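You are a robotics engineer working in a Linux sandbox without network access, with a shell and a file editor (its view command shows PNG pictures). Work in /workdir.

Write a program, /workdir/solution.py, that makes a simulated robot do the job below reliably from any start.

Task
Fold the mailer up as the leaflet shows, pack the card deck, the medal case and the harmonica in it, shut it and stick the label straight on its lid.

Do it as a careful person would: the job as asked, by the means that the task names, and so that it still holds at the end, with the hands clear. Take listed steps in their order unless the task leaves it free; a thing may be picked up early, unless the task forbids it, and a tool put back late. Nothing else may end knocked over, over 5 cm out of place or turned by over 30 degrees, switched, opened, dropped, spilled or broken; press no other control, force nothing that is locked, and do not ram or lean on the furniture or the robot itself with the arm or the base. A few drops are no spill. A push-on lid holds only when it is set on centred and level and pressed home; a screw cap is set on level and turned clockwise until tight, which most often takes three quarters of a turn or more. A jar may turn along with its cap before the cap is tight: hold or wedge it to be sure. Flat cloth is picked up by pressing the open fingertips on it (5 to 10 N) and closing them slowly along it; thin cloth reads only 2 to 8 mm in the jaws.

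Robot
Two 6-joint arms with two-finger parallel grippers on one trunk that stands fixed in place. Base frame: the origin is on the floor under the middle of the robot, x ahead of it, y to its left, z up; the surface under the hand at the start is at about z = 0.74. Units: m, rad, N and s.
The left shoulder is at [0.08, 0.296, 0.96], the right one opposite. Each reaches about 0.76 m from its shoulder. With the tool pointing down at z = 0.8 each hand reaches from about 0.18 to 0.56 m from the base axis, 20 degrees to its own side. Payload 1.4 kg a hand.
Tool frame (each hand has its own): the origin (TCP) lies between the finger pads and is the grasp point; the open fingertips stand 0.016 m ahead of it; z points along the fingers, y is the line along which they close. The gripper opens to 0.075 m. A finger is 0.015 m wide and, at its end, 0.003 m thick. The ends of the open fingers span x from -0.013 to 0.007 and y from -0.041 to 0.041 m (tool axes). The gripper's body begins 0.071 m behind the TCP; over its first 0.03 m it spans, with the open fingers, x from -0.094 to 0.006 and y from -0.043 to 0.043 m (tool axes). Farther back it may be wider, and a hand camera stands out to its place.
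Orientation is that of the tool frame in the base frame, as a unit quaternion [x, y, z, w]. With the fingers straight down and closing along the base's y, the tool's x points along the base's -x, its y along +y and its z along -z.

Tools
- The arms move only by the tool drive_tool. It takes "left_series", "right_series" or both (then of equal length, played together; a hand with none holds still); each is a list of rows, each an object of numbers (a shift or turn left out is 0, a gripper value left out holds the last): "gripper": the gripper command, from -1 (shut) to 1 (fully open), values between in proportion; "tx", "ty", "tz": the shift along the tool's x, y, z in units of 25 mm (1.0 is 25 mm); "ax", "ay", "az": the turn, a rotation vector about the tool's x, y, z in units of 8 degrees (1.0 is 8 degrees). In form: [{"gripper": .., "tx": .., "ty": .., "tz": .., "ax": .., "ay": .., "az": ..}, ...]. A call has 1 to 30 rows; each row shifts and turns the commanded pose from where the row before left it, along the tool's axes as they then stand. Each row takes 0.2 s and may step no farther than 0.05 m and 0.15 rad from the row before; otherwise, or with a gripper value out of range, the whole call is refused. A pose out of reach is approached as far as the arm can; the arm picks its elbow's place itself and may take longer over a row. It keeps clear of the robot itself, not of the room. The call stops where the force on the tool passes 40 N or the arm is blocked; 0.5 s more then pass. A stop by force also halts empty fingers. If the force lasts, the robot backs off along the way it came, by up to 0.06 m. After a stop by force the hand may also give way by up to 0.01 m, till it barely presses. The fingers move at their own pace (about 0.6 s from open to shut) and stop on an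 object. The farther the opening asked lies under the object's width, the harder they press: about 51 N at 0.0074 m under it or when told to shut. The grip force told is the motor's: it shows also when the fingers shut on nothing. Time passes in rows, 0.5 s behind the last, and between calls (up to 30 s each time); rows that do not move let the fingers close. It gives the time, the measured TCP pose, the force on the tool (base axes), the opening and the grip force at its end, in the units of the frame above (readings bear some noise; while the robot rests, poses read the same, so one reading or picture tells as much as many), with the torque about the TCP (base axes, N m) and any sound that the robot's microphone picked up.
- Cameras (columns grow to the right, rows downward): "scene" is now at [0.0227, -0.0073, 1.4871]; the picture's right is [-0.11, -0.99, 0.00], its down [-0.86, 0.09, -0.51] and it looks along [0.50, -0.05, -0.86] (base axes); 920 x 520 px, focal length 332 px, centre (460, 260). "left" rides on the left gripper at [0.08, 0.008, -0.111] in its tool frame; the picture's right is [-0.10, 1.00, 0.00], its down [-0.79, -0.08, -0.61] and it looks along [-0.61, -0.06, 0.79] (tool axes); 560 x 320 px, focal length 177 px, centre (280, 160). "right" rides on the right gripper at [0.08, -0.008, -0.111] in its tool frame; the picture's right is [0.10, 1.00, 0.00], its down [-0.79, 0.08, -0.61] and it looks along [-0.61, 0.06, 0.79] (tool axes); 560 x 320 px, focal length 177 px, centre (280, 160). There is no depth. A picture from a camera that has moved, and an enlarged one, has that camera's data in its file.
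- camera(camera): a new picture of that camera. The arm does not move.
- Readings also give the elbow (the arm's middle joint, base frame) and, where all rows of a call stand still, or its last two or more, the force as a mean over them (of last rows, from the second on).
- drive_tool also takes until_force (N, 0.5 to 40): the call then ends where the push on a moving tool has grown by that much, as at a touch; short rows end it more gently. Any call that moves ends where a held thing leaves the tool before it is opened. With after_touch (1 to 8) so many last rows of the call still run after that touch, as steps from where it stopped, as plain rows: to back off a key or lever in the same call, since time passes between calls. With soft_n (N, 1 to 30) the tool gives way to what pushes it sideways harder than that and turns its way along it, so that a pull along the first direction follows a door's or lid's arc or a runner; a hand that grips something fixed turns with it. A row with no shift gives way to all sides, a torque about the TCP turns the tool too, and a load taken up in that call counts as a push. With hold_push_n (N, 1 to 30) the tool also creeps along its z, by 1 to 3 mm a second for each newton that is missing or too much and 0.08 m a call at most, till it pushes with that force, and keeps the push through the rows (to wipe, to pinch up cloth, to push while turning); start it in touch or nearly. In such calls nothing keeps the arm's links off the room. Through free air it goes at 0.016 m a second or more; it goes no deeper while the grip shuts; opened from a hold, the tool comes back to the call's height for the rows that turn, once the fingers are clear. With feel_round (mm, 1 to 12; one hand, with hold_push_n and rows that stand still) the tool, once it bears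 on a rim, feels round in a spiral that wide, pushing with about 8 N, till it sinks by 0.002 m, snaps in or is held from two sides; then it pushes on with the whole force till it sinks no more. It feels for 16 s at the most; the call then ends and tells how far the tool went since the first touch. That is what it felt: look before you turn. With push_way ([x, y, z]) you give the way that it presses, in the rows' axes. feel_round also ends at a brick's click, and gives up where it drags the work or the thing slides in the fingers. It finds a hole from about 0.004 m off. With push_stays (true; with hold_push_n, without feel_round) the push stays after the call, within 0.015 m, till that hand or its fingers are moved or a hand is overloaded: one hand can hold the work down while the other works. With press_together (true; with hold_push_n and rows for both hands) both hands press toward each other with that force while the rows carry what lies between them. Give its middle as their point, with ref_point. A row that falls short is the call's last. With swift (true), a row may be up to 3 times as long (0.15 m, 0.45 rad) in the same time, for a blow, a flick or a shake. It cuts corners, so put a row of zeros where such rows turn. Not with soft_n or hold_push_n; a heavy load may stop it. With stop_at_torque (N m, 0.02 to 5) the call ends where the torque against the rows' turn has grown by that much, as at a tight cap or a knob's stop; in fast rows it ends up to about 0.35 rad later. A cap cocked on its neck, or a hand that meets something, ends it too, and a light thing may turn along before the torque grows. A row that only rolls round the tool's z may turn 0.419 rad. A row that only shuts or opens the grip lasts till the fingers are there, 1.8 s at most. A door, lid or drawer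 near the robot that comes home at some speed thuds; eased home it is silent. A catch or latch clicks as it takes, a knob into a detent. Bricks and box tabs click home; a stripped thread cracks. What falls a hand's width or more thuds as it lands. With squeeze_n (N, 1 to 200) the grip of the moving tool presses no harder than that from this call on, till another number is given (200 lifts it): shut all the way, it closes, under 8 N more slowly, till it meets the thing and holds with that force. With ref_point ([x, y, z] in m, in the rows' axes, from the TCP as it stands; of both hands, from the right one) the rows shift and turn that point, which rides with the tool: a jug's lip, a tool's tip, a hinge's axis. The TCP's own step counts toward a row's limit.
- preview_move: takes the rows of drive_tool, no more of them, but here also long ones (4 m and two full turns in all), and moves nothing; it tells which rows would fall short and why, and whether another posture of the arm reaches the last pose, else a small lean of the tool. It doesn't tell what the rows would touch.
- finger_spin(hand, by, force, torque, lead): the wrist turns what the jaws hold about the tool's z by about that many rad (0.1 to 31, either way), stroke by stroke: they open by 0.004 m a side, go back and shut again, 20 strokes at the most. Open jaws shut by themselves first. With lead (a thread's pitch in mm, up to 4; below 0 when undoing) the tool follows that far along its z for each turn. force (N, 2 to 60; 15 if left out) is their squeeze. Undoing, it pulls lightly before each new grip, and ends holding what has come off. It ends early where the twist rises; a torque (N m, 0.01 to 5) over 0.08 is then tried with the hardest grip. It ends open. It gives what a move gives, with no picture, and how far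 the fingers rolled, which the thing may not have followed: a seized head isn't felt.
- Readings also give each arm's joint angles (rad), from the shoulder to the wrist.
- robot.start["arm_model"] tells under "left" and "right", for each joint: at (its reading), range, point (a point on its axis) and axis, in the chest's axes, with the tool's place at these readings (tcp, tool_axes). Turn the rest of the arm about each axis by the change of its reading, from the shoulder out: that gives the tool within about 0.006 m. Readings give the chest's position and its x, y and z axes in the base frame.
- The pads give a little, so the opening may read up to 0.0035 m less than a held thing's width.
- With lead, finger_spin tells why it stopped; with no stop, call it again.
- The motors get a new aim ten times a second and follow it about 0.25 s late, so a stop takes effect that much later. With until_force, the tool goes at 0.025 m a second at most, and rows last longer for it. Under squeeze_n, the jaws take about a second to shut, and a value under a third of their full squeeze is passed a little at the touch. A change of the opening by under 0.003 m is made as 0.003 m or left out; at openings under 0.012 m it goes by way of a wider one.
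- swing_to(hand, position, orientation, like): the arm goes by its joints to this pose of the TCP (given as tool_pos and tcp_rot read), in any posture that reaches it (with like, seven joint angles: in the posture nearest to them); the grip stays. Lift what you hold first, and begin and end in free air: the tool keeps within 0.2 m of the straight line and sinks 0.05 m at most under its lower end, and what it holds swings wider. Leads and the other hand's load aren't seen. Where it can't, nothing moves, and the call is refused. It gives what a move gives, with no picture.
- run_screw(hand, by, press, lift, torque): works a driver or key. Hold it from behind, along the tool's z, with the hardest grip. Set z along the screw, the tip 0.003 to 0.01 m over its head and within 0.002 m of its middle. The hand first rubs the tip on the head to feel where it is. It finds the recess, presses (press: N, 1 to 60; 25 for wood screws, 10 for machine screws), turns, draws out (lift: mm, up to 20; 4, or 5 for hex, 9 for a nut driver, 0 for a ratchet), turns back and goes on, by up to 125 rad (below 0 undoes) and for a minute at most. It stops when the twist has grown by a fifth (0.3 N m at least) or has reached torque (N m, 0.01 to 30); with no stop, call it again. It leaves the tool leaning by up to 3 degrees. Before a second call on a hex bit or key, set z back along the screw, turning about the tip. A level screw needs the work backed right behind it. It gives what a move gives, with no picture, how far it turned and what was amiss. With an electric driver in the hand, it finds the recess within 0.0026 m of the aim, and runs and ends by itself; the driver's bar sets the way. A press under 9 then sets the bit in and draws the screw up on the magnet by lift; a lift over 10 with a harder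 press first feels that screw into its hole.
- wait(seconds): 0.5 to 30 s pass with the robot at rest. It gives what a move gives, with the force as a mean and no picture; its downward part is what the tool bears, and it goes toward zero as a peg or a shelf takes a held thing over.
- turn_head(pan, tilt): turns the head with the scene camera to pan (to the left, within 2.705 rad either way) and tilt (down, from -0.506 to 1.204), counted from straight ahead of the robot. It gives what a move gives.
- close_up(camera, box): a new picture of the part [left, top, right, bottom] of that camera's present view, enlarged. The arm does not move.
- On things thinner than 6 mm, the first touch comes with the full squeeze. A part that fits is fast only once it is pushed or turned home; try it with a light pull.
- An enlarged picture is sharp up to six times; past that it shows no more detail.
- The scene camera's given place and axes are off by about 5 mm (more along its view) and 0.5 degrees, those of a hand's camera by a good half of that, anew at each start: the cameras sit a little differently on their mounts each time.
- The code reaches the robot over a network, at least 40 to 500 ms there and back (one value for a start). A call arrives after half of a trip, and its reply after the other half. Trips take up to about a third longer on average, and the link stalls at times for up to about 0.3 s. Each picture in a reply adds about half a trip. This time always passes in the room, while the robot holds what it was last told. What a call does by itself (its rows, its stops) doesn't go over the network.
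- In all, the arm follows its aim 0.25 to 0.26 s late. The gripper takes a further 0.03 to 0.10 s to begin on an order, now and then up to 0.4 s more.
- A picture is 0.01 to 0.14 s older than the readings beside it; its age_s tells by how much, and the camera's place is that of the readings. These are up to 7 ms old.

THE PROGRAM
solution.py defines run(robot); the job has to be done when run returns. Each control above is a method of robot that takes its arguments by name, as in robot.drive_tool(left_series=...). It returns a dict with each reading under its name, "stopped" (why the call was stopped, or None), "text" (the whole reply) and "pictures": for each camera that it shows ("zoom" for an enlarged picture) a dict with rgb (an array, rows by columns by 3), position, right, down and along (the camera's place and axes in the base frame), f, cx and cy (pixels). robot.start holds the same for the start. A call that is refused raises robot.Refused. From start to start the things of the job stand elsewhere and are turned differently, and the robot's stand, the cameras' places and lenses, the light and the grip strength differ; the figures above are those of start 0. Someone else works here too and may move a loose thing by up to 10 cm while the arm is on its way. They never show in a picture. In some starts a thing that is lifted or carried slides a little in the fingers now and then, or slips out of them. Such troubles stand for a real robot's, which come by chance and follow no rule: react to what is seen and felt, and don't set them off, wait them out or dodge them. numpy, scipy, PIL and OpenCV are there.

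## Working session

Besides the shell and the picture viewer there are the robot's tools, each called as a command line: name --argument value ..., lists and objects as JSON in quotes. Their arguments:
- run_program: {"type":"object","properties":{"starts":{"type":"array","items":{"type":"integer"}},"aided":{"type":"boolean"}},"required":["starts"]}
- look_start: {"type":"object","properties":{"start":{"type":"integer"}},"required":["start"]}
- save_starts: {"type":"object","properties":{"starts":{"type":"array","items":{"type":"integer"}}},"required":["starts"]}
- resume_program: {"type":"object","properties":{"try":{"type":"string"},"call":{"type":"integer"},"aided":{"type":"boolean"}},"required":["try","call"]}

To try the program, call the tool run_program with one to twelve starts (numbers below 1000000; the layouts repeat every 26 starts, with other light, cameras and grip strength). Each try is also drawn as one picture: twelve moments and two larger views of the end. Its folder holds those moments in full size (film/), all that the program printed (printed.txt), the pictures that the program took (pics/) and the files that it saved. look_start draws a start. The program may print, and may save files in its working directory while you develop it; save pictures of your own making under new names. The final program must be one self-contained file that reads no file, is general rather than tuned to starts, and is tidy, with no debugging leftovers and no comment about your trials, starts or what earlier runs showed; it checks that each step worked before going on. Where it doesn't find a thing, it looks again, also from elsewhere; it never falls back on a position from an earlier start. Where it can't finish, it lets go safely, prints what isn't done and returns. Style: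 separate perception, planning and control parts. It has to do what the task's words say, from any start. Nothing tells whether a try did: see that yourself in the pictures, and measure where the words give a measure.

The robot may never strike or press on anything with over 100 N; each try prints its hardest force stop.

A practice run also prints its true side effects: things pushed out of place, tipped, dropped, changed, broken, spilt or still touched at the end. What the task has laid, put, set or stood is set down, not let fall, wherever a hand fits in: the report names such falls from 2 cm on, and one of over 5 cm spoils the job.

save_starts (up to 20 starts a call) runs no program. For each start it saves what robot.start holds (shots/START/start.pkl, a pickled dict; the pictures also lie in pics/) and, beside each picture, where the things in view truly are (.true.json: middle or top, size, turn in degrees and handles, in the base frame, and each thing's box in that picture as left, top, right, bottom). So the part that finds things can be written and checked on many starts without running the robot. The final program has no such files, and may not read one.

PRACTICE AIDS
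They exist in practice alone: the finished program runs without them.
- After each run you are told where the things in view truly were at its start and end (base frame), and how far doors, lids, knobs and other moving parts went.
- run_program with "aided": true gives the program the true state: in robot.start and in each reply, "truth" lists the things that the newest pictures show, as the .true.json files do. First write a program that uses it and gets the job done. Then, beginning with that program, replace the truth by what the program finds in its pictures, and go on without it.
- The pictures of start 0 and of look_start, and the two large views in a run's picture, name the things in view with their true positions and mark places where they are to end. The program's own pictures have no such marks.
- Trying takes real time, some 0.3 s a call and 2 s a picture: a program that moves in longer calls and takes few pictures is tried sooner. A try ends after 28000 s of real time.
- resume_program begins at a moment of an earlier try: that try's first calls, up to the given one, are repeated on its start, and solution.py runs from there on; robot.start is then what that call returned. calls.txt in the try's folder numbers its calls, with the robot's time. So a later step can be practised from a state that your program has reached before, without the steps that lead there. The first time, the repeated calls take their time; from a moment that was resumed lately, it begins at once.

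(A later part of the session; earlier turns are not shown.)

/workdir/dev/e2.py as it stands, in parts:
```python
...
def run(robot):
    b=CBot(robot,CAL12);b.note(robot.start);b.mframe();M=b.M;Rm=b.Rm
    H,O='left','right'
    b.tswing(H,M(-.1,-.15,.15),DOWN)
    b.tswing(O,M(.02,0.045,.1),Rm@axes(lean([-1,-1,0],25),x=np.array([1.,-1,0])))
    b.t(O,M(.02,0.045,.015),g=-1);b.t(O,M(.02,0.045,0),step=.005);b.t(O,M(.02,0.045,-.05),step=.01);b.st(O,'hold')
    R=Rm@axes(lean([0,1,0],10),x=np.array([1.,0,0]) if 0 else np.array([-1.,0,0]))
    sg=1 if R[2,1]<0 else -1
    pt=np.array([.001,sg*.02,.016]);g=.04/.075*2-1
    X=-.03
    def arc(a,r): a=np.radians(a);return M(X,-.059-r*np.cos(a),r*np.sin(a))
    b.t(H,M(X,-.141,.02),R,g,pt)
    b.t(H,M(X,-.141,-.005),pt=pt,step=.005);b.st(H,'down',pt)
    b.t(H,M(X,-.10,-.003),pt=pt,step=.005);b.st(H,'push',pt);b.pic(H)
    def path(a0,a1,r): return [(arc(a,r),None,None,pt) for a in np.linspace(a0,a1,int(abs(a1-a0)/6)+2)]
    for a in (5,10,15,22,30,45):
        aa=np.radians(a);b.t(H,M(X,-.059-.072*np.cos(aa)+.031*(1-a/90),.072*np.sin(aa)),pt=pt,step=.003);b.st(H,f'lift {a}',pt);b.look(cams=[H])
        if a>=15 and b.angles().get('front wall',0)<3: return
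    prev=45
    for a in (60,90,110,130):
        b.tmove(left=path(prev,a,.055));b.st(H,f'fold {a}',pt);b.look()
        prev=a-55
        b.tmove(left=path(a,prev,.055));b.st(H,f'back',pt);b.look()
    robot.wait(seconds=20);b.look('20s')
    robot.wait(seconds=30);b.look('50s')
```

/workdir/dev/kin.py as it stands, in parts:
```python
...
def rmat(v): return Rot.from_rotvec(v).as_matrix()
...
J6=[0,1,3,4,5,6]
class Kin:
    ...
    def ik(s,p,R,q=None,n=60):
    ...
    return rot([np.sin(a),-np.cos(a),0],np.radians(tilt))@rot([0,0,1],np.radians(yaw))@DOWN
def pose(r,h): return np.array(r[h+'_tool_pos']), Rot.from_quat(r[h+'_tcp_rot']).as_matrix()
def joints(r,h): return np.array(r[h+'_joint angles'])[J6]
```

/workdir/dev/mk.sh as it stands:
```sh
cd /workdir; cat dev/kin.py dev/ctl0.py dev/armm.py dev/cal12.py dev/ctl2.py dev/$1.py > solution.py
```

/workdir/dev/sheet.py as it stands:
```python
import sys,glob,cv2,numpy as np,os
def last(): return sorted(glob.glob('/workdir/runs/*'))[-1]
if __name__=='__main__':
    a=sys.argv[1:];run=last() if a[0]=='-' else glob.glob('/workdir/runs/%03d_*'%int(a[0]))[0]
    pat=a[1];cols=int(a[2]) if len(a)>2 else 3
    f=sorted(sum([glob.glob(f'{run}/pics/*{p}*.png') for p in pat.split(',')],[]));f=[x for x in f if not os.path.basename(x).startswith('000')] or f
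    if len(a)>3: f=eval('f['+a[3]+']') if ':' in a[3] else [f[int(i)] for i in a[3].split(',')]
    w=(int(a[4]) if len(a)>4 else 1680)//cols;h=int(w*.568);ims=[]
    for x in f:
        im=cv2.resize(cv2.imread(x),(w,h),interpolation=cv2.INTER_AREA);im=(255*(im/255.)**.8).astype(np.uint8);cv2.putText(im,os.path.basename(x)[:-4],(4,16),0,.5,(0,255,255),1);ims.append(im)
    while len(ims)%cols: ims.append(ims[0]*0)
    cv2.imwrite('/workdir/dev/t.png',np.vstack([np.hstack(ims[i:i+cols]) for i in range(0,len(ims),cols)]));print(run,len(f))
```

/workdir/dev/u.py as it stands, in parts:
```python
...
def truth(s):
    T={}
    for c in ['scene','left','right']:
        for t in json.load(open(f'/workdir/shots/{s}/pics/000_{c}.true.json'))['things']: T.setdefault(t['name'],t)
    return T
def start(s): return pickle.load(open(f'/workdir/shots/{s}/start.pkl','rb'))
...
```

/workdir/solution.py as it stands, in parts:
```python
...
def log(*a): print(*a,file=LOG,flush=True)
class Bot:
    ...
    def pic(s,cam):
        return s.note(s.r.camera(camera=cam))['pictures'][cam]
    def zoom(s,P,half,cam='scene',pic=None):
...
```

```bash
cd /workdir; cat $(ls -d runs/* | tail -1)/log.txt | cut -c1-200; python3 dev/sheet.py - zoom,left 4 ::2
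```

```text
UNREACH right [0.462 0.012 0.855] 0.0503 [ 0.52  1.39  0.16  1.54  1.11 -0.31]
/workdir/runs/011_start12 1
```

View /workdir/dev/t.png

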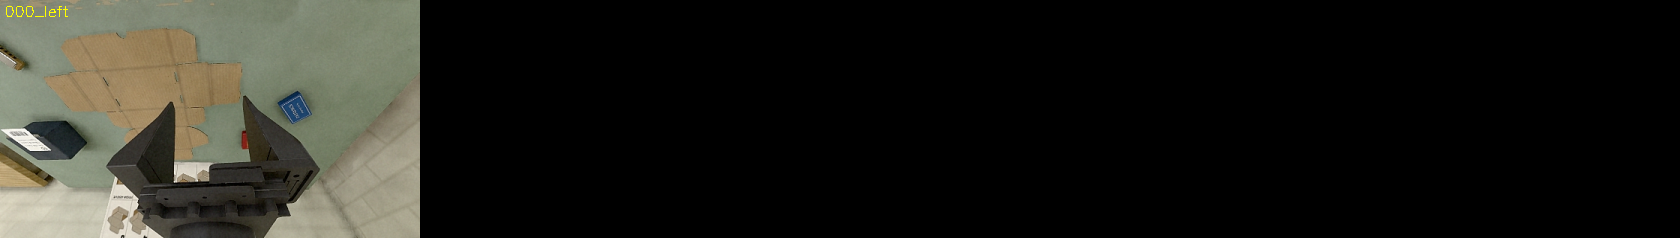

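```bash
cd /workdir; sed -i 's/lean(\[-1,-1,0\],25),x=np.array(\[1.,-1,0\])/lean([-1,0,0],32),x=np.array([0.,-1,0])/' dev/e2.py; sh dev/mk.sh e2
cat > dev/dry.py <<'E'
import sys,os,runpy,numpy as np,copy
sys.path.insert(0,'/workdir/dev')
from u import start,truth
from kin import *
class Fake:
    class Refused(Exception): pass
    def __init__(s,n):
        s.start=start(n);s.start['truth']=list(truth(n).values());s.r={k:v for k,v in s.start.items() if k!='pictures'};s.K={h:Kin(s.start,h) for h in('left','right')}
        s.P={h:pose(s.start,h) for h in s.K};s.q={h:s.K[h].at for h in s.K};s.r['truth']=s.start['truth']+[dict(name='mailer front wall',now=50)]
    def put(s,h,p,R,q=None):
        s.P[h]=(p,R);s.q[h],e=s.K[h].ik(p,R,s.q[h] if q is None else q)
        s.r[h+'_tool_pos']=list(p);s.r[h+'_tcp_rot']=list(Rot.from_matrix(R).as_quat());s.r[h+'_joint angles']=list(np.insert(s.q[h],2,0))
    def swing_to(s,hand,position,orientation,like=None): s.put(hand,np.array(position),Rot.from_quat(orientation).as_matrix(),None if like is None else np.array(like)[J6]);return dict(s.r)
    def drive_tool(s,**k):
        for h in s.K:
            for w in k.get(h+'_series',[]):
                p,R=s.P[h];s.put(h,p+R@[w.get(a,0)*.025 for a in('tx','ty','tz')],R@rmat([np.radians(w.get(a,0)*8) for a in('ax','ay','az')]))
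        return dict(s.r)
    def camera(s,camera): return dict(pictures=s.start['pictures'])
    def close_up(s,**k): return dict(pictures={'zoom':s.start['pictures']['scene']})
    def wait(s,**k): return dict(s.r)
os.chdir('/tmp');runpy.run_path('/workdir/solution.py')['run'](Fake(int(sys.argv[1])))
L=[l for l in open('/tmp/log.txt') if 'UNREACH' in l];print(len(L),'unreachable');print(''.join(L[:8]))
E
python3 dev/dry.py 12
```

```text
0 unreachable
```

run_program --starts '[12]' --aided true

```text
start 12: the program ran to its end; ended at 21 s after 18 calls; force stops 0; side effects: keepsake box is still touched; picture: runs/012_start12/film.png
truly, at the start (base frame, m): mailer middle [0.41, 0.033, 0.741], turned -87.0 degrees; card deck middle [0.47, 0.441, 0.748], turned -139.0 degrees; mailer inside top [0.414, 0.033, 0.743], turned -87.0 degrees; medal case middle [0.597, 0.334, 0.748], turned -174.0 degrees; harmonica middle [0.296, -0.266, 0.748], turned -151.0 degrees; label middle [0.524, -0.319, 0.815], turned -88.0 degrees; mailer left front ear middle [0.31, 0.15, 0.741], turned to -0.0 degrees (shut 90.0, open 0.0); mailer left wall top middle [0.402, 0.208, 0.741], turned to 0.0 degrees (shut 90.0, open 0.0); mailer left inner wall middle [0.4, 0.247, 0.741], turned to 0.0 degrees (shut 90.0, open 0.0); mailer left outer wall middle [0.403, 0.168, 0.741], turned to -0.0 degrees (shut 90.0, open 0.0); mailer right front ear middle [0.321, -0.093, 0.741], turned to -0.0 degrees (shut 90.0, open 0.0); mailer front wall middle [0.315, 0.029, 0.741], turned to -0.0 degrees (shut 90.0, open 0.0); mailer left back ear middle [0.498, 0.159, 0.741], turned to 0.0 degrees (shut 90.0, open 0.0); mailer right outer wall middle [0.416, -0.102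, 0.741], turned to -0.0 degrees (shut 90.0, open 0.0); mailer right wall top middle [0.418, -0.142, 0.741], turned to 0.0 degrees (shut 90.0, open 0.0); mailer back wall middle [0.505, 0.037, 0.741], turned to -0.0 degrees (shut 90.0, open 0.0)
truly, at the end (base frame, m): mailer middle [0.423, 0.048, 0.741], turned -88.0 degrees; card deck middle [0.47, 0.441, 0.748], turned -139.0 degrees; mailer inside top [0.427, 0.048, 0.743], turned -88.0 degrees; medal case middle [0.597, 0.334, 0.748], turned -174.0 degrees; harmonica middle [0.296, -0.266, 0.748], turned -151.0 degrees; label middle [0.524, -0.319, 0.815], turned -88.0 degrees; mailer front wall middle [0.328, 0.045, 0.742], turned to 0.9 degrees (shut 90.0, open 0.0); mailer back wall middle [0.519, 0.052, 0.741], turned to 0.0 degrees (shut 90.0, open 0.0); mailer right back ear middle [0.522, -0.07, 0.742], turned to 0.0 degrees (shut 90.0, open 0.0); mailer left front ear middle [0.325, 0.166, 0.742], turned to 0.0 degrees (shut 90.0, open 0.0); mailer right outer wall middle [0.428, -0.087, 0.742], turned to 0.0 degrees (shut 90.0, open 0.0); mailer right front ear middle [0.333, -0.076, 0.742], turned to 0.0 degrees (shut 90.0, open 0.0); mailer lid middle [0.613, 0.055, 0.741], turned to 0.0 degrees (shut 90.0, open 0.0); mailer right wall top middle [0.429, -0.127, 0.742], turned to 0.0 degrees (shut 90.0, open 0.0); mailer left back ear middle [0.513, 0.173, 0.742], turned to 0.0 degrees (shut 90.0, open 0.0); mailer right lid wing middle [0.616, -0.059, 0.742], turned to 0.0 degrees (shut 90.0, open 0.0)
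truly, parts that move: mailer left front ear turns from 90 (shut) to 0 (open) degrees: -0 at the start, -0 to -0 on the way, 0 at the end; mailer left wall top turns from 90 (shut) to 0 (open) degrees: 0 at the start, 0 to 0 on the way, 0 at the end; mailer left inner wall turns from 90 (shut) to 0 (open) degrees: 0 at the start, 0 to 0 on the way, 0 at the end; mailer left outer wall turns from 90 (shut) to 0 (open) degrees: -0 at the start, -0 to -0 on the way, 0 at the end; mailer right front ear turns from 90 (shut) to 0 (open) degrees: -0 at the start, -0 to -0 on the way, 0 at the end; mailer front wall turns from 90 (shut) to 0 (open) degrees: -0 at the start, -0 to 1.2 on the way, 0.9 at the end; mailer left back ear turns from 90 (shut) to 0 (open) degrees: 0 at the start, 0 to 0 on the way, 0 at the end; mailer right outer wall turns from 90 (shut) to 0 (open) degrees: -0 at the start, -0 to -0 on the way, 0 at the end
```

```bash
cd /workdir; cat $(ls -d runs/* | tail -1)/log.txt | cut -c1-200; python3 dev/sheet.py - zoom,left 4 ::2
```

```text
hold t=7.4 r at=[ 9.3 54.1  1. ] want=[ 20.  45. -50.] F=[ 4.5 -4.9 12. ] w=0.0  
down t=12.5 l at=[ -28.9 -140.6   -1.9] want=[ -30. -141.   -5.] F=[-0.8 -0.2  3.2] w=0.0401  
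push t=15.1 l at=[ -33.9 -115.8   -1.8] want=[ -30. -100.   -3.] F=[-2.7 -3.5  0.9] w=0.0401  
lift 5 t=16.9 l at=[ -34.1 -115.3    0.1] want=[ -30.  -101.4    6.3] F=[-0.6 -1.1 -1.8] w=0.0401  
     [0.423, 0.048, 0.742] -88.0 0 {'front wall': 1.2}
lift 10 t=18.8 l at=[ -32.2 -109.4   10.3] want=[ -30.  -102.4   12.5] F=[ 0.9  1.2 -0.3] w=0.0401  
     [0.423, 0.048, 0.741] -88.0 0 {'front wall': 1.0}
lift 15 t=20.8 l at=[ -29.6 -106.6   14.6] want=[ -30.  -102.7   18.6] F=[ 0.9 -0.  -0.7] w=0.0401  
     [0.423, 0.048, 0.741] -88.0 0 {'front wall': 0.9}
/workdir/runs/012_start12 4
```

View /workdir/dev/t.png

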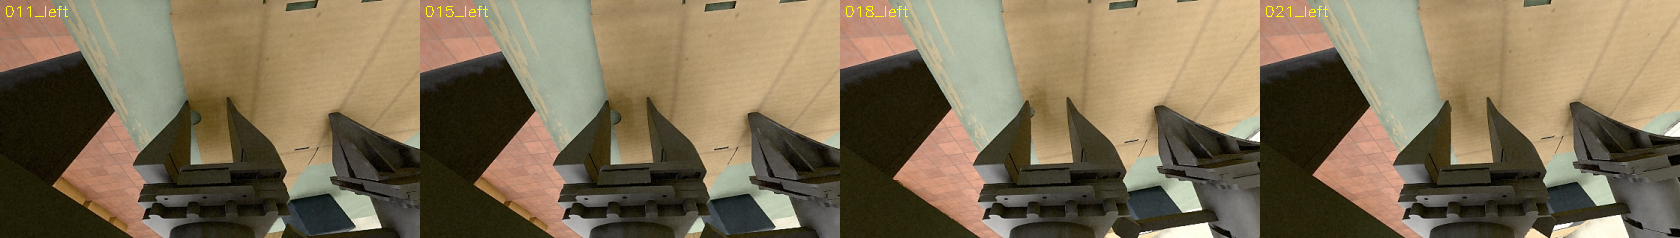

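```bash
cd /workdir; ls; ls dev
```

```text
dev
pics
runs
shots
solution.py
start0
armm.py
base0.py
cal.pkl
cal0.py
cal1.py
cal12.py
cal2.py
cal3.py
cal4.py
cal5.py
ctl0.py
ctl1.py
ctl2.py
dry.py
e1.py
e2.py
kin.py
m0.png
m12.png
m18.png
m24.png
m6.png
mk.sh
obs.pkl
sheet.py
t.png
t.py
t2.png
u.py
```

```bash
cd /workdir; cat dev/kin.py dev/ctl0.py dev/armm.py dev/cal12.py dev/ctl2.py dev/e2.py dev/mk.sh dev/dry.py dev/sheet.py
```

```text
import numpy as np, pickle, time
from scipy.spatial.transform import Rotation as Rot
def unit(v):
    v=np.asarray(v,float); return v/np.linalg.norm(v)
def rot(axis,ang):
    x,y,z=axis;c,s=np.cos(ang),np.sin(ang);C=1-c
    return np.array([[c+x*x*C,x*y*C-z*s,x*z*C+y*s],[x*y*C+z*s,c+y*y*C,y*z*C-x*s],[x*z*C-y*s,y*z*C+x*s,c+z*z*C]])
def rvec(R): return Rot.from_matrix(R).as_rotvec()
def rmat(v): return Rot.from_rotvec(v).as_matrix()
def ortho(R):
    u,_,v=np.linalg.svd(R); return u@v
J6=[0,1,3,4,5,6]
class Kin:
    def __init__(s,start,hand):
        m=start['arm_model'][hand]
        s.at=np.array(m['at'])[J6]; s.rng=np.array(m['range'])[J6]
        s.pt=np.array(m['point'])[J6]+np.array(start['chest position'])
        s.ax=np.array([unit(a) for a in np.array(m['axis'])[J6]])
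        s.p0=np.array(m['tcp'])+np.array(start['chest position']); s.R0=ortho(np.array(m['tool_axes']).T)
    def chain(s,q):
        R=np.eye(3);t=np.zeros(3);P=[];A=[]
        for i in range(6):
            P.append(R@s.pt[i]+t);A.append(R@s.ax[i])
            Ri=rot(s.ax[i],q[i]-s.at[i]); t=t+R@(s.pt[i]-Ri@s.pt[i]); R=R@Ri
        return R@s.p0+t,R@s.R0,np.array(P),np.array(A)
    def fk(s,q): return s.chain(q)[:2]
    def jac(s,q):
        p,R,P,A=s.chain(q); return np.vstack([np.cross(A,p-P).T,A.T])
    def ik(s,p,R,q=None,n=60):
        q=s.at.copy() if q is None else np.array(q,float)
        for _ in range(n):
            p1,R1,P,A=s.chain(q); e=np.r_[p-p1,0.2*rvec(R@R1.T)]
            if np.linalg.norm(e)<1e-5: break
            J=np.vstack([np.cross(A,p1-P).T,0.2*A.T])
            d=np.linalg.solve(J.T@J+1e-4*np.eye(6),J.T@e); d*=min(1,0.4/np.abs(d).max())
            q=np.clip(q+d,s.rng[:,0],s.rng[:,1])
        return q,np.linalg.norm(e)
DOWN=np.diag([-1.,1,-1])
def tool(yaw=0,tilt=0,toward=0):
    """fingers down, turned by yaw about the vertical, then leaned so that they point `tilt` degrees toward azimuth `toward`"""
    a=np.radians(toward)
    return rot([np.sin(a),-np.cos(a),0],np.radians(tilt))@rot([0,0,1],np.radians(yaw))@DOWN
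def pose(r,h): return np.array(r[h+'_tool_pos']), Rot.from_quat(r[h+'_tcp_rot']).as_matrix()
def joints(r,h): return np.array(r[h+'_joint angles'])[J6]
LOG=open('log.txt','w')
def log(*a): print(*a,file=LOG,flush=True)
class Bot:
    def __init__(s,robot):
        s.r=robot; s.last=robot.start
        s.cmd={h:pose(robot.start,h) for h in ('left','right')} if 'left_tool_pos' in robot.start else {}
        s.T={}
    def note(s,r):
        if 'left_tool_pos' in r: s.last=r
        for t in r.get('truth',[]) or []: s.T[t['name']]=t
        return r
    def brief(s,h):
        r=s.last;p,R=pose(r,h);c,Rc=s.cmd[h]
        return f"t={r['time']} {h[0]} p={np.round(p,4)} err={np.round((p-c)*1e3,1)} rerr={np.round(np.degrees(rvec(R@Rc.T)),1)} F={r[h+'_contact_force']} w={r[h+'_width']} g={r[h+'_grip_force']} {r['stopped'] or ''} {r.get('sound','') or ''}"
    def swing(s,h,p,R,**k):
        s.note(s.r.swing_to(hand=h,position=[float(x) for x in p],orientation=[float(x) for x in Rot.from_matrix(R).as_quat()],**k)); s.cmd[h]=(np.array(p,float),R)
    def rows(s,h,way,step=0.03,turn=0.14):
        p,R=s.cmd[h];out=[]
        for w in way:
            p1=np.array(w[0],float) if w[0] is not None else p; R1=w[1] if len(w)>1 and w[1] is not None else R
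            g=w[2] if len(w)>2 else None
            v=rvec(R.T@R1); n=max(1,int(np.ceil(max(np.linalg.norm(p1-p)/step,np.linalg.norm(v)/turn)-1e-9)))
            dp=(p1-p)/n;dR=rmat(v/n)
            for i in range(n):
                t=R.T@dp/0.025;a=np.degrees(v/n)/8
                row=dict(tx=float(t[0]),ty=float(t[1]),tz=float(t[2]),ax=float(a[0]),ay=float(a[1]),az=float(a[2]))
                if g is not None: row['gripper']=float(g)
                p=p+dp;R=R@dR;out.append((row,p,R))
        return out
    def move(s,left=None,right=None,step=0.03,turn=0.14,**k):
        S={h:s.rows(h,w,step,turn) for h,w in (('left',left),('right',right)) if w}
        n=max(len(v) for v in S.values())
        for v in S.values():
            while len(v)<n: v.append(({},v[-1][1],v[-1][2]))
        for i in range(0,n,30):
            r=s.note(s.r.drive_tool(**{h+'_series':[x[0] for x in v[i:i+30]] for h,v in S.items()},**k))
            for h,v in S.items(): s.cmd[h]=v[i:i+30][-1][1:]
            if r['stopped']:
                for h in S: log('STOP',s.brief(h)); s.cmd[h]=pose(r,h)
                break
        return r
    def go(s,h,p=None,R=None,g=None,**k): return s.move(**{h:[(p,R,g)]},**k)
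    def pic(s,cam):
        return s.note(s.r.camera(camera=cam))['pictures'][cam]
    def zoom(s,P,half,cam='scene',pic=None):
        pic=pic or s.r.start['pictures']['scene']
        P=np.asarray(P,float)-pic['position'];z=P@pic['along']
        u=pic['cx']+pic['f']*(P@pic['right'])/z;v=pic['cy']+pic['f']*(P@pic['down'])/z
        h=half*pic['f']/z;H,W=pic['rgb'].shape[:2]
        return s.note(s.r.close_up(camera=cam,box=[int(max(0,u-h*1.77)),int(max(0,v-h)),int(min(W,u+h*1.77)),int(min(H,v+h))]))['pictures']['zoom']
    def angles(s):
        return {t['name'][7:]:t['now'] for t in s.T.values() if 'now' in t and abs(t['now'])>0.5}
def gtorque(K,q):
    p,R,P,A=K.chain(q)
    ms=[(1.47,(P[1]+P[2])/2,1),(0.98,(P[2]+P[3])/2,2),(0.47,(P[3]+P[4])/2,3),(0.4,P[4],4),(0.6,p+R@[-.04,0,-.1],5)]
    return np.array([sum(m*9.81*np.cross(c-P[j],[0,0,-1])@A[j] for m,c,k in ms if k>=j) for j in range(6)])
PRIOR=np.r_[[.04]*6,[.012]*3,[.005]*3,[.003]*3,[.005]*3,[.003]*6]
def err(K,x,q,G=None):
    G=gtorque(K,q) if G is None else G
    p0,R0=K.fk(q);p,R=K.fk(q+x[:6]+x[18:24]*G);B=rmat(x[6:9])
    p=K.pt[0]+x[9:12]+B@(p-K.pt[0]);E=B@R@R0.T
    return E,p-E@p0
CAL12={'left': [-0.00502, -0.0004, 0.00063, -0.01226, -0.02272, 0.0643, 0.01258, -0.01458, 0.00045, -0.00163, 0.00311, -0.002, -0.00571, 0.00225, 0.00225, 0.00366, -0.00453, -0.0018, 0.0, 0.00067, 0.00103, 0.00698, 0.00292, 1e-05], 'right': [0.01413, 0.02237, -0.02175, -0.0573, 0.03018, 0.0041, -0.00303, -0.01863, 0.00125, -0.01205, -0.00102, 0.00021, -0.00416, -0.00158, 0.00254, -0.00032, 0.00088, 0.0005, 0.0, -0.00024, 0.00333, 0.0051, 0.00095, -6e-05]}
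TIP=np.array([0.001,0,0.016])
class CBot(Bot):
    def __init__(s,robot,cal,K=None):
        Bot.__init__(s,robot); s.cal=cal; s.K=K or {h:Kin(robot.start,h) for h in s.cmd}
        s.want={h:s.true(h) for h in s.cmd}; s.q={h:joints(s.last,h) for h in s.cmd}; s.open={h:s.last[h+'_width'] for h in s.cmd}
    def true(s,h):
        E,t=err(s.K[h],np.array(s.cal[h]),joints(s.last,h));p,R=pose(s.last,h); return E@p+t,E@R
    def tocmd(s,h,p,R):
        K=s.K[h];q=s.q[h];c=(p,R)
        for _ in range(3):
            q,e=K.ik(*c,q);E,t=err(K,np.array(s.cal[h]),q);c=(E.T@(p-t),E.T@R)
        if e>2e-3: log('UNREACH',h,np.round(p,3),round(e,4),np.round(q,2))
        s.q[h]=q; return c
    def tswing(s,h,p,R,pt=TIP):
        p=np.array(p)-R@pt; s.q[h]=s.K[h].at; c=s.tocmd(h,p,R); q=s.q[h]
        s.swing(h,*c,like=[float(x) for x in np.insert(q,2,0)]); s.want[h]=(p,R)
    def tmove(s,left=None,right=None,step=0.025,turn=0.13,**k):
        W={}
        for h,way in (('left',left),('right',right)):
            if not way: continue
            W[h]=[];p,R=s.want[h]
            for w in way:
                pt=w[3] if len(w)>3 else TIP
                a=p+R@pt;R1=R if len(w)<2 or w[1] is None else w[1];b=a if w[0] is None else np.array(w[0],float)
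                g=w[2] if len(w)>2 else None
                v=rvec(R.T@R1);n=max(1,int(np.ceil(max(np.linalg.norm(b-a)/step,np.linalg.norm(v)/turn))))
                for i in range(1,n+1):
                    Ri=R@rmat(v*i/n);pi=a+(b-a)*i/n-Ri@pt;W[h].append((*s.tocmd(h,pi,Ri),g))
                p,R=pi,Ri
            s.want[h]=(p,R)
        r=s.move(**W,step=.049,turn=.149,**k)
        if r['stopped']:
            for h in W: s.want[h]=s.true(h)
        return r
    def t(s,h,p=None,R=None,g=None,pt=TIP,**k): return s.tmove(**{h:[(p,R,g,pt)]},**k)
    def mframe(s):
        m=s.T['mailer'];s.c=np.array([*m['centre'][:2],0.74]);s.Rm=rot([0,0,1],np.radians(m['yaw']))
    def M(s,x,y,z): return s.c+s.Rm@[x,y,z]
    def st(s,h,tag='',pt=TIP):
        p,R=s.true(h);w,Rw=s.want[h];r=s.last
        log(f"{tag} t={r['time']} {h[0]} at={np.round(s.Rm.T@(p+R@pt-s.c)*1e3,1)} want={np.round(s.Rm.T@(w+Rw@pt-s.c)*1e3,1)} F={np.round(s.Rm.T@r[h+'_contact_force'],1)} w={r[h+'_width']} {r['stopped'] or ''}",[l for l in r['text'].split('\n') if 'sound' in l or 'heard' in l] or '')
    def look(s,tag='',half=0.2,at=(0,0.03,0.03),cams=()):
        s.zoom(s.M(*at),half)
        for c in cams: s.pic(c)
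        m=s.T['mailer'];log('   ',tag,m['centre'],m['yaw'],m['tilt'],s.angles())
def axes(z,x=None,y=None):
    z=unit(z)
    if x is not None: x=unit(x-np.dot(x,z)*z); y=np.cross(z,x)
    else: y=unit(y-np.dot(y,z)*z); x=np.cross(y,z)
    return np.c_[x,y,z]
def lean(toward,tilt):
    t=np.radians(tilt); return unit(toward)*np.sin(t)+np.array([0,0,-np.cos(t)])
np.set_printoptions(suppress=True)
def run(robot):
    b=CBot(robot,CAL12);b.note(robot.start);b.mframe();M=b.M;Rm=b.Rm
    H,O='left','right'
    b.tswing(H,M(-.1,-.15,.15),DOWN)
    b.tswing(O,M(.02,0.045,.1),Rm@axes(lean([-1,0,0],32),x=np.array([0.,-1,0])))
    b.t(O,M(.02,0.045,.015),g=-1);b.t(O,M(.02,0.045,0),step=.005);b.t(O,M(.02,0.045,-.05),step=.01);b.st(O,'hold')
    R=Rm@axes(lean([0,1,0],10),x=np.array([1.,0,0]) if 0 else np.array([-1.,0,0]))
    sg=1 if R[2,1]<0 else -1
    pt=np.array([.001,sg*.02,.016]);g=.04/.075*2-1
    X=-.03
    def arc(a,r): a=np.radians(a);return M(X,-.059-r*np.cos(a),r*np.sin(a))
    b.t(H,M(X,-.141,.02),R,g,pt)
    b.t(H,M(X,-.141,-.005),pt=pt,step=.005);b.st(H,'down',pt)
    b.t(H,M(X,-.10,-.003),pt=pt,step=.005);b.st(H,'push',pt);b.pic(H)
    def path(a0,a1,r): return [(arc(a,r),None,None,pt) for a in np.linspace(a0,a1,int(abs(a1-a0)/6)+2)]
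    for a in (5,10,15,22,30,45):
        aa=np.radians(a);b.t(H,M(X,-.059-.072*np.cos(aa)+.031*(1-a/90),.072*np.sin(aa)),pt=pt,step=.003);b.st(H,f'lift {a}',pt);b.look(cams=[H])
        if a>=15 and b.angles().get('front wall',0)<3: return
    prev=45
    for a in (60,90,110,130):
        b.tmove(left=path(prev,a,.055));b.st(H,f'fold {a}',pt);b.look()
        prev=a-55
        b.tmove(left=path(a,prev,.055));b.st(H,f'back',pt);b.look()
    robot.wait(seconds=20);b.look('20s')
    robot.wait(seconds=30);b.look('50s')
cd /workdir; cat dev/kin.py dev/ctl0.py dev/armm.py dev/cal12.py dev/ctl2.py dev/$1.py > solution.py
import sys,os,runpy,numpy as np,copy
sys.path.insert(0,'/workdir/dev')
from u import start,truth
from kin import *
class Fake:
    class Refused(Exception): pass
    def __init__(s,n):
        s.start=start(n);s.start['truth']=list(truth(n).values());s.r={k:v for k,v in s.start.items() if k!='pictures'};s.K={h:Kin(s.start,h) for h in('left','right')}
        s.P={h:pose(s.start,h) for h in s.K};s.q={h:s.K[h].at for h in s.K};s.r['truth']=s.start['truth']+[dict(name='mailer front wall',now=50)]
    def put(s,h,p,R,q=None):
        s.P[h]=(p,R);s.q[h],e=s.K[h].ik(p,R,s.q[h] if q is None else q)
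        s.r[h+'_tool_pos']=list(p);s.r[h+'_tcp_rot']=list(Rot.from_matrix(R).as_quat());s.r[h+'_joint angles']=list(np.insert(s.q[h],2,0))
    def swing_to(s,hand,position,orientation,like=None): s.put(hand,np.array(position),Rot.from_quat(orientation).as_matrix(),None if like is None else np.array(like)[J6]);return dict(s.r)
    def drive_tool(s,**k):
        for h in s.K:
            for w in k.get(h+'_series',[]):
                p,R=s.P[h];s.put(h,p+R@[w.get(a,0)*.025 for a in('tx','ty','tz')],R@rmat([np.radians(w.get(a,0)*8) for a in('ax','ay','az')]))
        return dict(s.r)
    def camera(s,camera): return dict(pictures=s.start['pictures'])
    def close_up(s,**k): return dict(pictures={'zoom':s.start['pictures']['scene']})
    def wait(s,**k): return dict(s.r)
os.chdir('/tmp');runpy.run_path('/workdir/solution.py')['run'](Fake(int(sys.argv[1])))
L=[l for l in open('/tmp/log.txt') if 'UNREACH' in l];print(len(L),'unreachable');print(''.join(L[:8]))
import sys,glob,cv2,numpy as np,os
def last(): return sorted(glob.glob('/workdir/runs/*'))[-1]
if __name__=='__main__':
    a=sys.argv[1:];run=last() if a[0]=='-' else glob.glob('/workdir/runs/%03d_*'%int(a[0]))[0]
    pat=a[1];cols=int(a[2]) if len(a)>2 else 3
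    f=sorted(sum([glob.glob(f'{run}/pics/*{p}*.png') for p in pat.split(',')],[]));f=[x for x in f if not os.path.basename(x).startswith('000')] or f
    if len(a)>3: f=eval('f['+a[3]+']') if ':' in a[3] else [f[int(i)] for i in a[3].split(',')]
    w=(int(a[4]) if len(a)>4 else 1680)//cols;h=int(w*.568);ims=[]
    for x in f:
        im=cv2.resize(cv2.imread(x),(w,h),interpolation=cv2.INTER_AREA);im=(255*(im/255.)**.8).astype(np.uint8);cv2.putText(im,os.path.basename(x)[:-4],(4,16),0,.5,(0,255,255),1);ims.append(im)
    while len(ims)%cols: ims.append(ims[0]*0)
    cv2.imwrite('/workdir/dev/t.png',np.vstack([np.hstack(ims[i:i+cols]) for i in range(0,len(ims),cols)]));print(run,len(f))
```

```bash
cd /workdir; cat dev/u.py dev/cal0.py dev/cal5.py; ls runs; ls start0/pics shots/0
```

```text
import json,pickle,numpy as np,cv2
def loadpic(path):
    path=path.rsplit('.',1)[0] if path.endswith(('.png','.json')) else path
    d=json.load(open(path+'.json'))
    d={k:(np.array(v,float) if isinstance(v,list) else v) for k,v in d.items()}
    d['rgb']=cv2.imread(path+'.png')[:,:,::-1].copy()
    return d
def proj(p,P):
    P=np.asarray(P,float)-p['position']
    z=P@p['along']
    return np.stack([p['cx']+p['f']*(P@p['right'])/z,p['cy']+p['f']*(P@p['down'])/z],-1)
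def back(p,uv,z):
    uv=np.asarray(uv,float)
    d=p['along']+((uv[...,0]-p['cx'])/p['f'])[...,None]*p['right']+((uv[...,1]-p['cy'])/p['f'])[...,None]*p['down']
    t=(z-p['position'][2])/d[...,2]
    return p['position']+t[...,None]*d
def rectify(p,c,yaw,xr,yr,res,z):
    xs=np.arange(xr[0],xr[1],res);ys=np.arange(yr[1],yr[0],-res)
    X,Y=np.meshgrid(xs,ys);a=np.radians(yaw)
    P=np.stack([c[0]+X*np.cos(a)-Y*np.sin(a),c[1]+X*np.sin(a)+Y*np.cos(a),np.full_like(X,z)],-1)
    uv=proj(p,P).astype(np.float32)-0.5
    return cv2.remap(p['rgb'],uv[...,0],uv[...,1],cv2.INTER_CUBIC)
def truth(s):
    T={}
    for c in ['scene','left','right']:
        for t in json.load(open(f'/workdir/shots/{s}/pics/000_{c}.true.json'))['things']: T.setdefault(t['name'],t)
    return T
def start(s): return pickle.load(open(f'/workdir/shots/{s}/start.pkl','rb'))
def save(n,im): cv2.imwrite(n,im[:,:,::-1])
from u import *
from kin import *
from scipy.optimize import least_squares
from scipy.ndimage import map_coordinates
half=[(0,-.1205),(.0078,-.1237),(.011,-.1315),(.095,-.1315),(.095,-.130),(.123,-.128),(.149,-.115),(.149,-.0655),(.146,-.0625),(.0983,-.0615),(.0983,-.0605),(.1713,-.0605),(.1713,-.0565),(.2487,-.054),
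(.2487,.054),(.1713,.0565),(.1713,.0605),(.0983,.0605),(.0983,.0615),(.146,.0625),(.149,.0655),(.149,.115),(.123,.128),(.095,.130),(.0873,.1335),(.105,.137),(.120,.146),(.136,.163),(.150,.183),(.150,.2175),(.0873,.240),(.0873,.2469),(.0822,.2469),(.0822,.2935),(.0763,.3076),(.0622,.3135),(0,.3135)]
OUT=np.array(half+[(-x,y) for x,y in half[::-1]])
def samples(step=0.004):
    P=[];N=[];I=[]
    for i,(a,b) in enumerate(zip(OUT[:-1],OUT[1:])):
        L=np.linalg.norm(b-a)
        if L<0.014: continue
        d=(b-a)/L
        for t in np.arange(0.003,L-0.002,step):
            p=a+t*d
            if .058<abs(p[1])<.064 and abs(p[0])<.153: continue
            if .125<p[1]<.14 and abs(p[0])<.11: continue
            if abs(p[0])>.248 and .018<abs(p[1])<.045: continue
            P.append(p);N.append([d[1],-d[0]]);I.append(i)
    return np.array(P),np.array(N),np.array(I)
def moved(p,x):
    R=rmat(x[3:6]);q=dict(p);q['position']=p['position']+x[:3]
    for k in('right','down','along'): q[k]=R@p[k]
    return q
def fitcam(p,c,yaw,x=None):
    im=p['rgb'].astype(float)+4;s=im.sum(2)
    card=((im[...,0]-im[...,1])/s)
    lo,hi=np.percentile(card[s>150],[10,90]);th=(lo+hi)/2
    ch=np.clip((card-th)/(hi-lo)*2,-1,1)
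    ok=cv2.erode((s>0.45*np.percentile(s,70)).astype(np.uint8),np.ones((1,1)))
    ok=cv2.morphologyEx(ok,cv2.MORPH_CLOSE,np.ones((7,7)));ok=cv2.erode(ok,np.ones((5,5))).astype(float)
    P,N,I=samples();Rm=rot([0,0,1],np.radians(yaw))
    W=np.c_[P,np.zeros(len(P))]@Rm.T+[c[0],c[1],0.7415];WN=np.c_[N,np.zeros(len(P))]@Rm.T
    x=np.zeros(6) if x is None else x
    H,Wd=s.shape
    for rad in (22,22,16,12,8,6,4,3,3):
        q=moved(p,x);uv=proj(q,W);T=np.cross(WN,[0,0,1]);t=proj(q,W+T*1e-3)-uv;n=np.c_[-t[:,1],t[:,0]];n/=np.linalg.norm(n,axis=1)[:,None]
        n*=np.sign(np.sum(n*(proj(q,W+WN*1e-3)-uv),1))[:,None]
        ts=np.arange(-rad-3,rad+3.1,.5);S=uv[:,None]+ts[None,:,None]*n[:,None]-.5
        pr=map_coordinates(ch,[S[...,1],S[...,0]],order=1);v=map_coordinates(ok,[S[...,1],S[...,0]],order=1)
        g=(pr[:,:-4]-pr[:,4:])*np.minimum(v[:,:-4],v[:,4:]);g=cv2.GaussianBlur(g,(5,1),1);tt=ts[2:-2]
        k=np.clip(np.argmax(g*(1-.3*(tt/(rad+3))**2),1),1,len(tt)-2);ii=np.arange(len(k))
        a,b_,c_=g[ii,k-1],g[ii,k],g[ii,k+1];off=tt[k]+.5*np.clip((a-c_)/(2*(a-2*b_+c_)-1e-9),-1,1)
        good=(b_>.5)&((W-q['position'])@q['along']>.03)
        tgt=uv+off[:,None]*n
        f=lambda x:np.r_[np.sum((proj(moved(p,x),W[good])-tgt[good])*n[good],1),x[:3]/.02,x[3:]/.1]
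        r=least_squares(f,x,loss='cauchy',f_scale=max(.5,rad/4),x_scale=.01);x=r.x
    return x,np.median(np.abs(r.fun[:-6])),good.sum(),(P,N,I,good,off)
if __name__=='__main__':
    import sys
    data,m,st=pickle.load(open(sys.argv[1]+'/data.pkl','rb'))
    out=[];ims=[]
    for h,p,r in data:
        x,res,n,_=fitcam(p,m['centre'],m['yaw'])
        if r:
            tp,tR=pose(r,h);R=rmat(x[3:]);tip=p['position']+x[:3]+R@(tp-p['position'])
            print(h[0],f'{res:.2f} {n:3d}','dTCP',np.round((tip-tp)*1e3,1),'rot(tool)',np.round(np.degrees(tR.T@x[3:]),1),'q',np.round(joints(r,h),2))
            out.append((h,joints(r,h),tp,tR,tip,R@tR,res,n))
            im=p['rgb'].copy()
            Rm=rot([0,0,1],np.radians(m['yaw']));W=np.c_[OUT,np.zeros(len(OUT))]@Rm.T+[*m['centre'][:2],.743]
            cv2.polylines(im,[(proj(moved(p,x),W)*16-8).astype(np.int32)],True,(0,255,255),1,cv2.LINE_AA,4);ims.append(im)
        else: print(h,f'{res:.2f} {n:3d}',np.round(x[:3]*1e3,1),np.round(np.degrees(x[3:]),2))
    pickle.dump((out,st),open('cal.pkl','wb'))
    save('t.png',np.vstack([np.hstack(ims[i:i+3]) for i in (0,3,12)]))
from cal2 import *
exec(open('armm.py').read())
obs,W,st=pickle.load(open('obs.pkl','rb'));res={}
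for h in ('left','right'):
    K=Kin(st,h);D=[]
    for _,p,r,x,t,n,g in [o for o in obs if o[0]==h]:
        f=lambda x:np.sum((proj(moved(p,x),W[g])-t)*n,1)
        Jm=np.array([(f(x+1e-5*np.eye(6)[i])-f(x))/1e-5 for i in range(6)]).T
        q=joints(r,h);_,_,P_,A=K.chain(q);J=np.vstack([np.cross(A,p['position']-P_).T,A.T])
        C=np.linalg.inv(Jm.T@Jm/.5**2+np.eye(6)/.05**2)+.0012**2*J@J.T
        D.append((q,gtorque(K,q),p['position'],pose(r,h)[1],x,np.linalg.inv(np.linalg.cholesky(C))))
    def f(x):
        o=[]
        for q,G,c,R,m,L in D:
            E,t=err(K,x,q,G);o.append(L@np.r_[E@(c+R@x[12:15])+t-c-m[:3],rvec(E@R@rmat(x[15:18])@R.T@rmat(m[3:]).T)])
        return np.r_[np.concatenate(o),x/PRIOR]
    s=least_squares(f,np.zeros(24),x_scale=PRIOR,loss='soft_l1',f_scale=2);res[h]=[round(float(v),5) for v in s.x];print(h,s.cost,np.round(s.x*1e3,1))
open('cal12.py','w').write('CAL12='+repr(res)+'\n')
003_start1
004_start1
005_start12
006_start12
007_start12
008_start12
009_start12
010_start12
011_start12
012_start12
shots/0:
pics
start.pkl

start0/pics:
000_left.json
000_left.png
000_right.json
000_right.png
000_scene.json
000_scene.png
```

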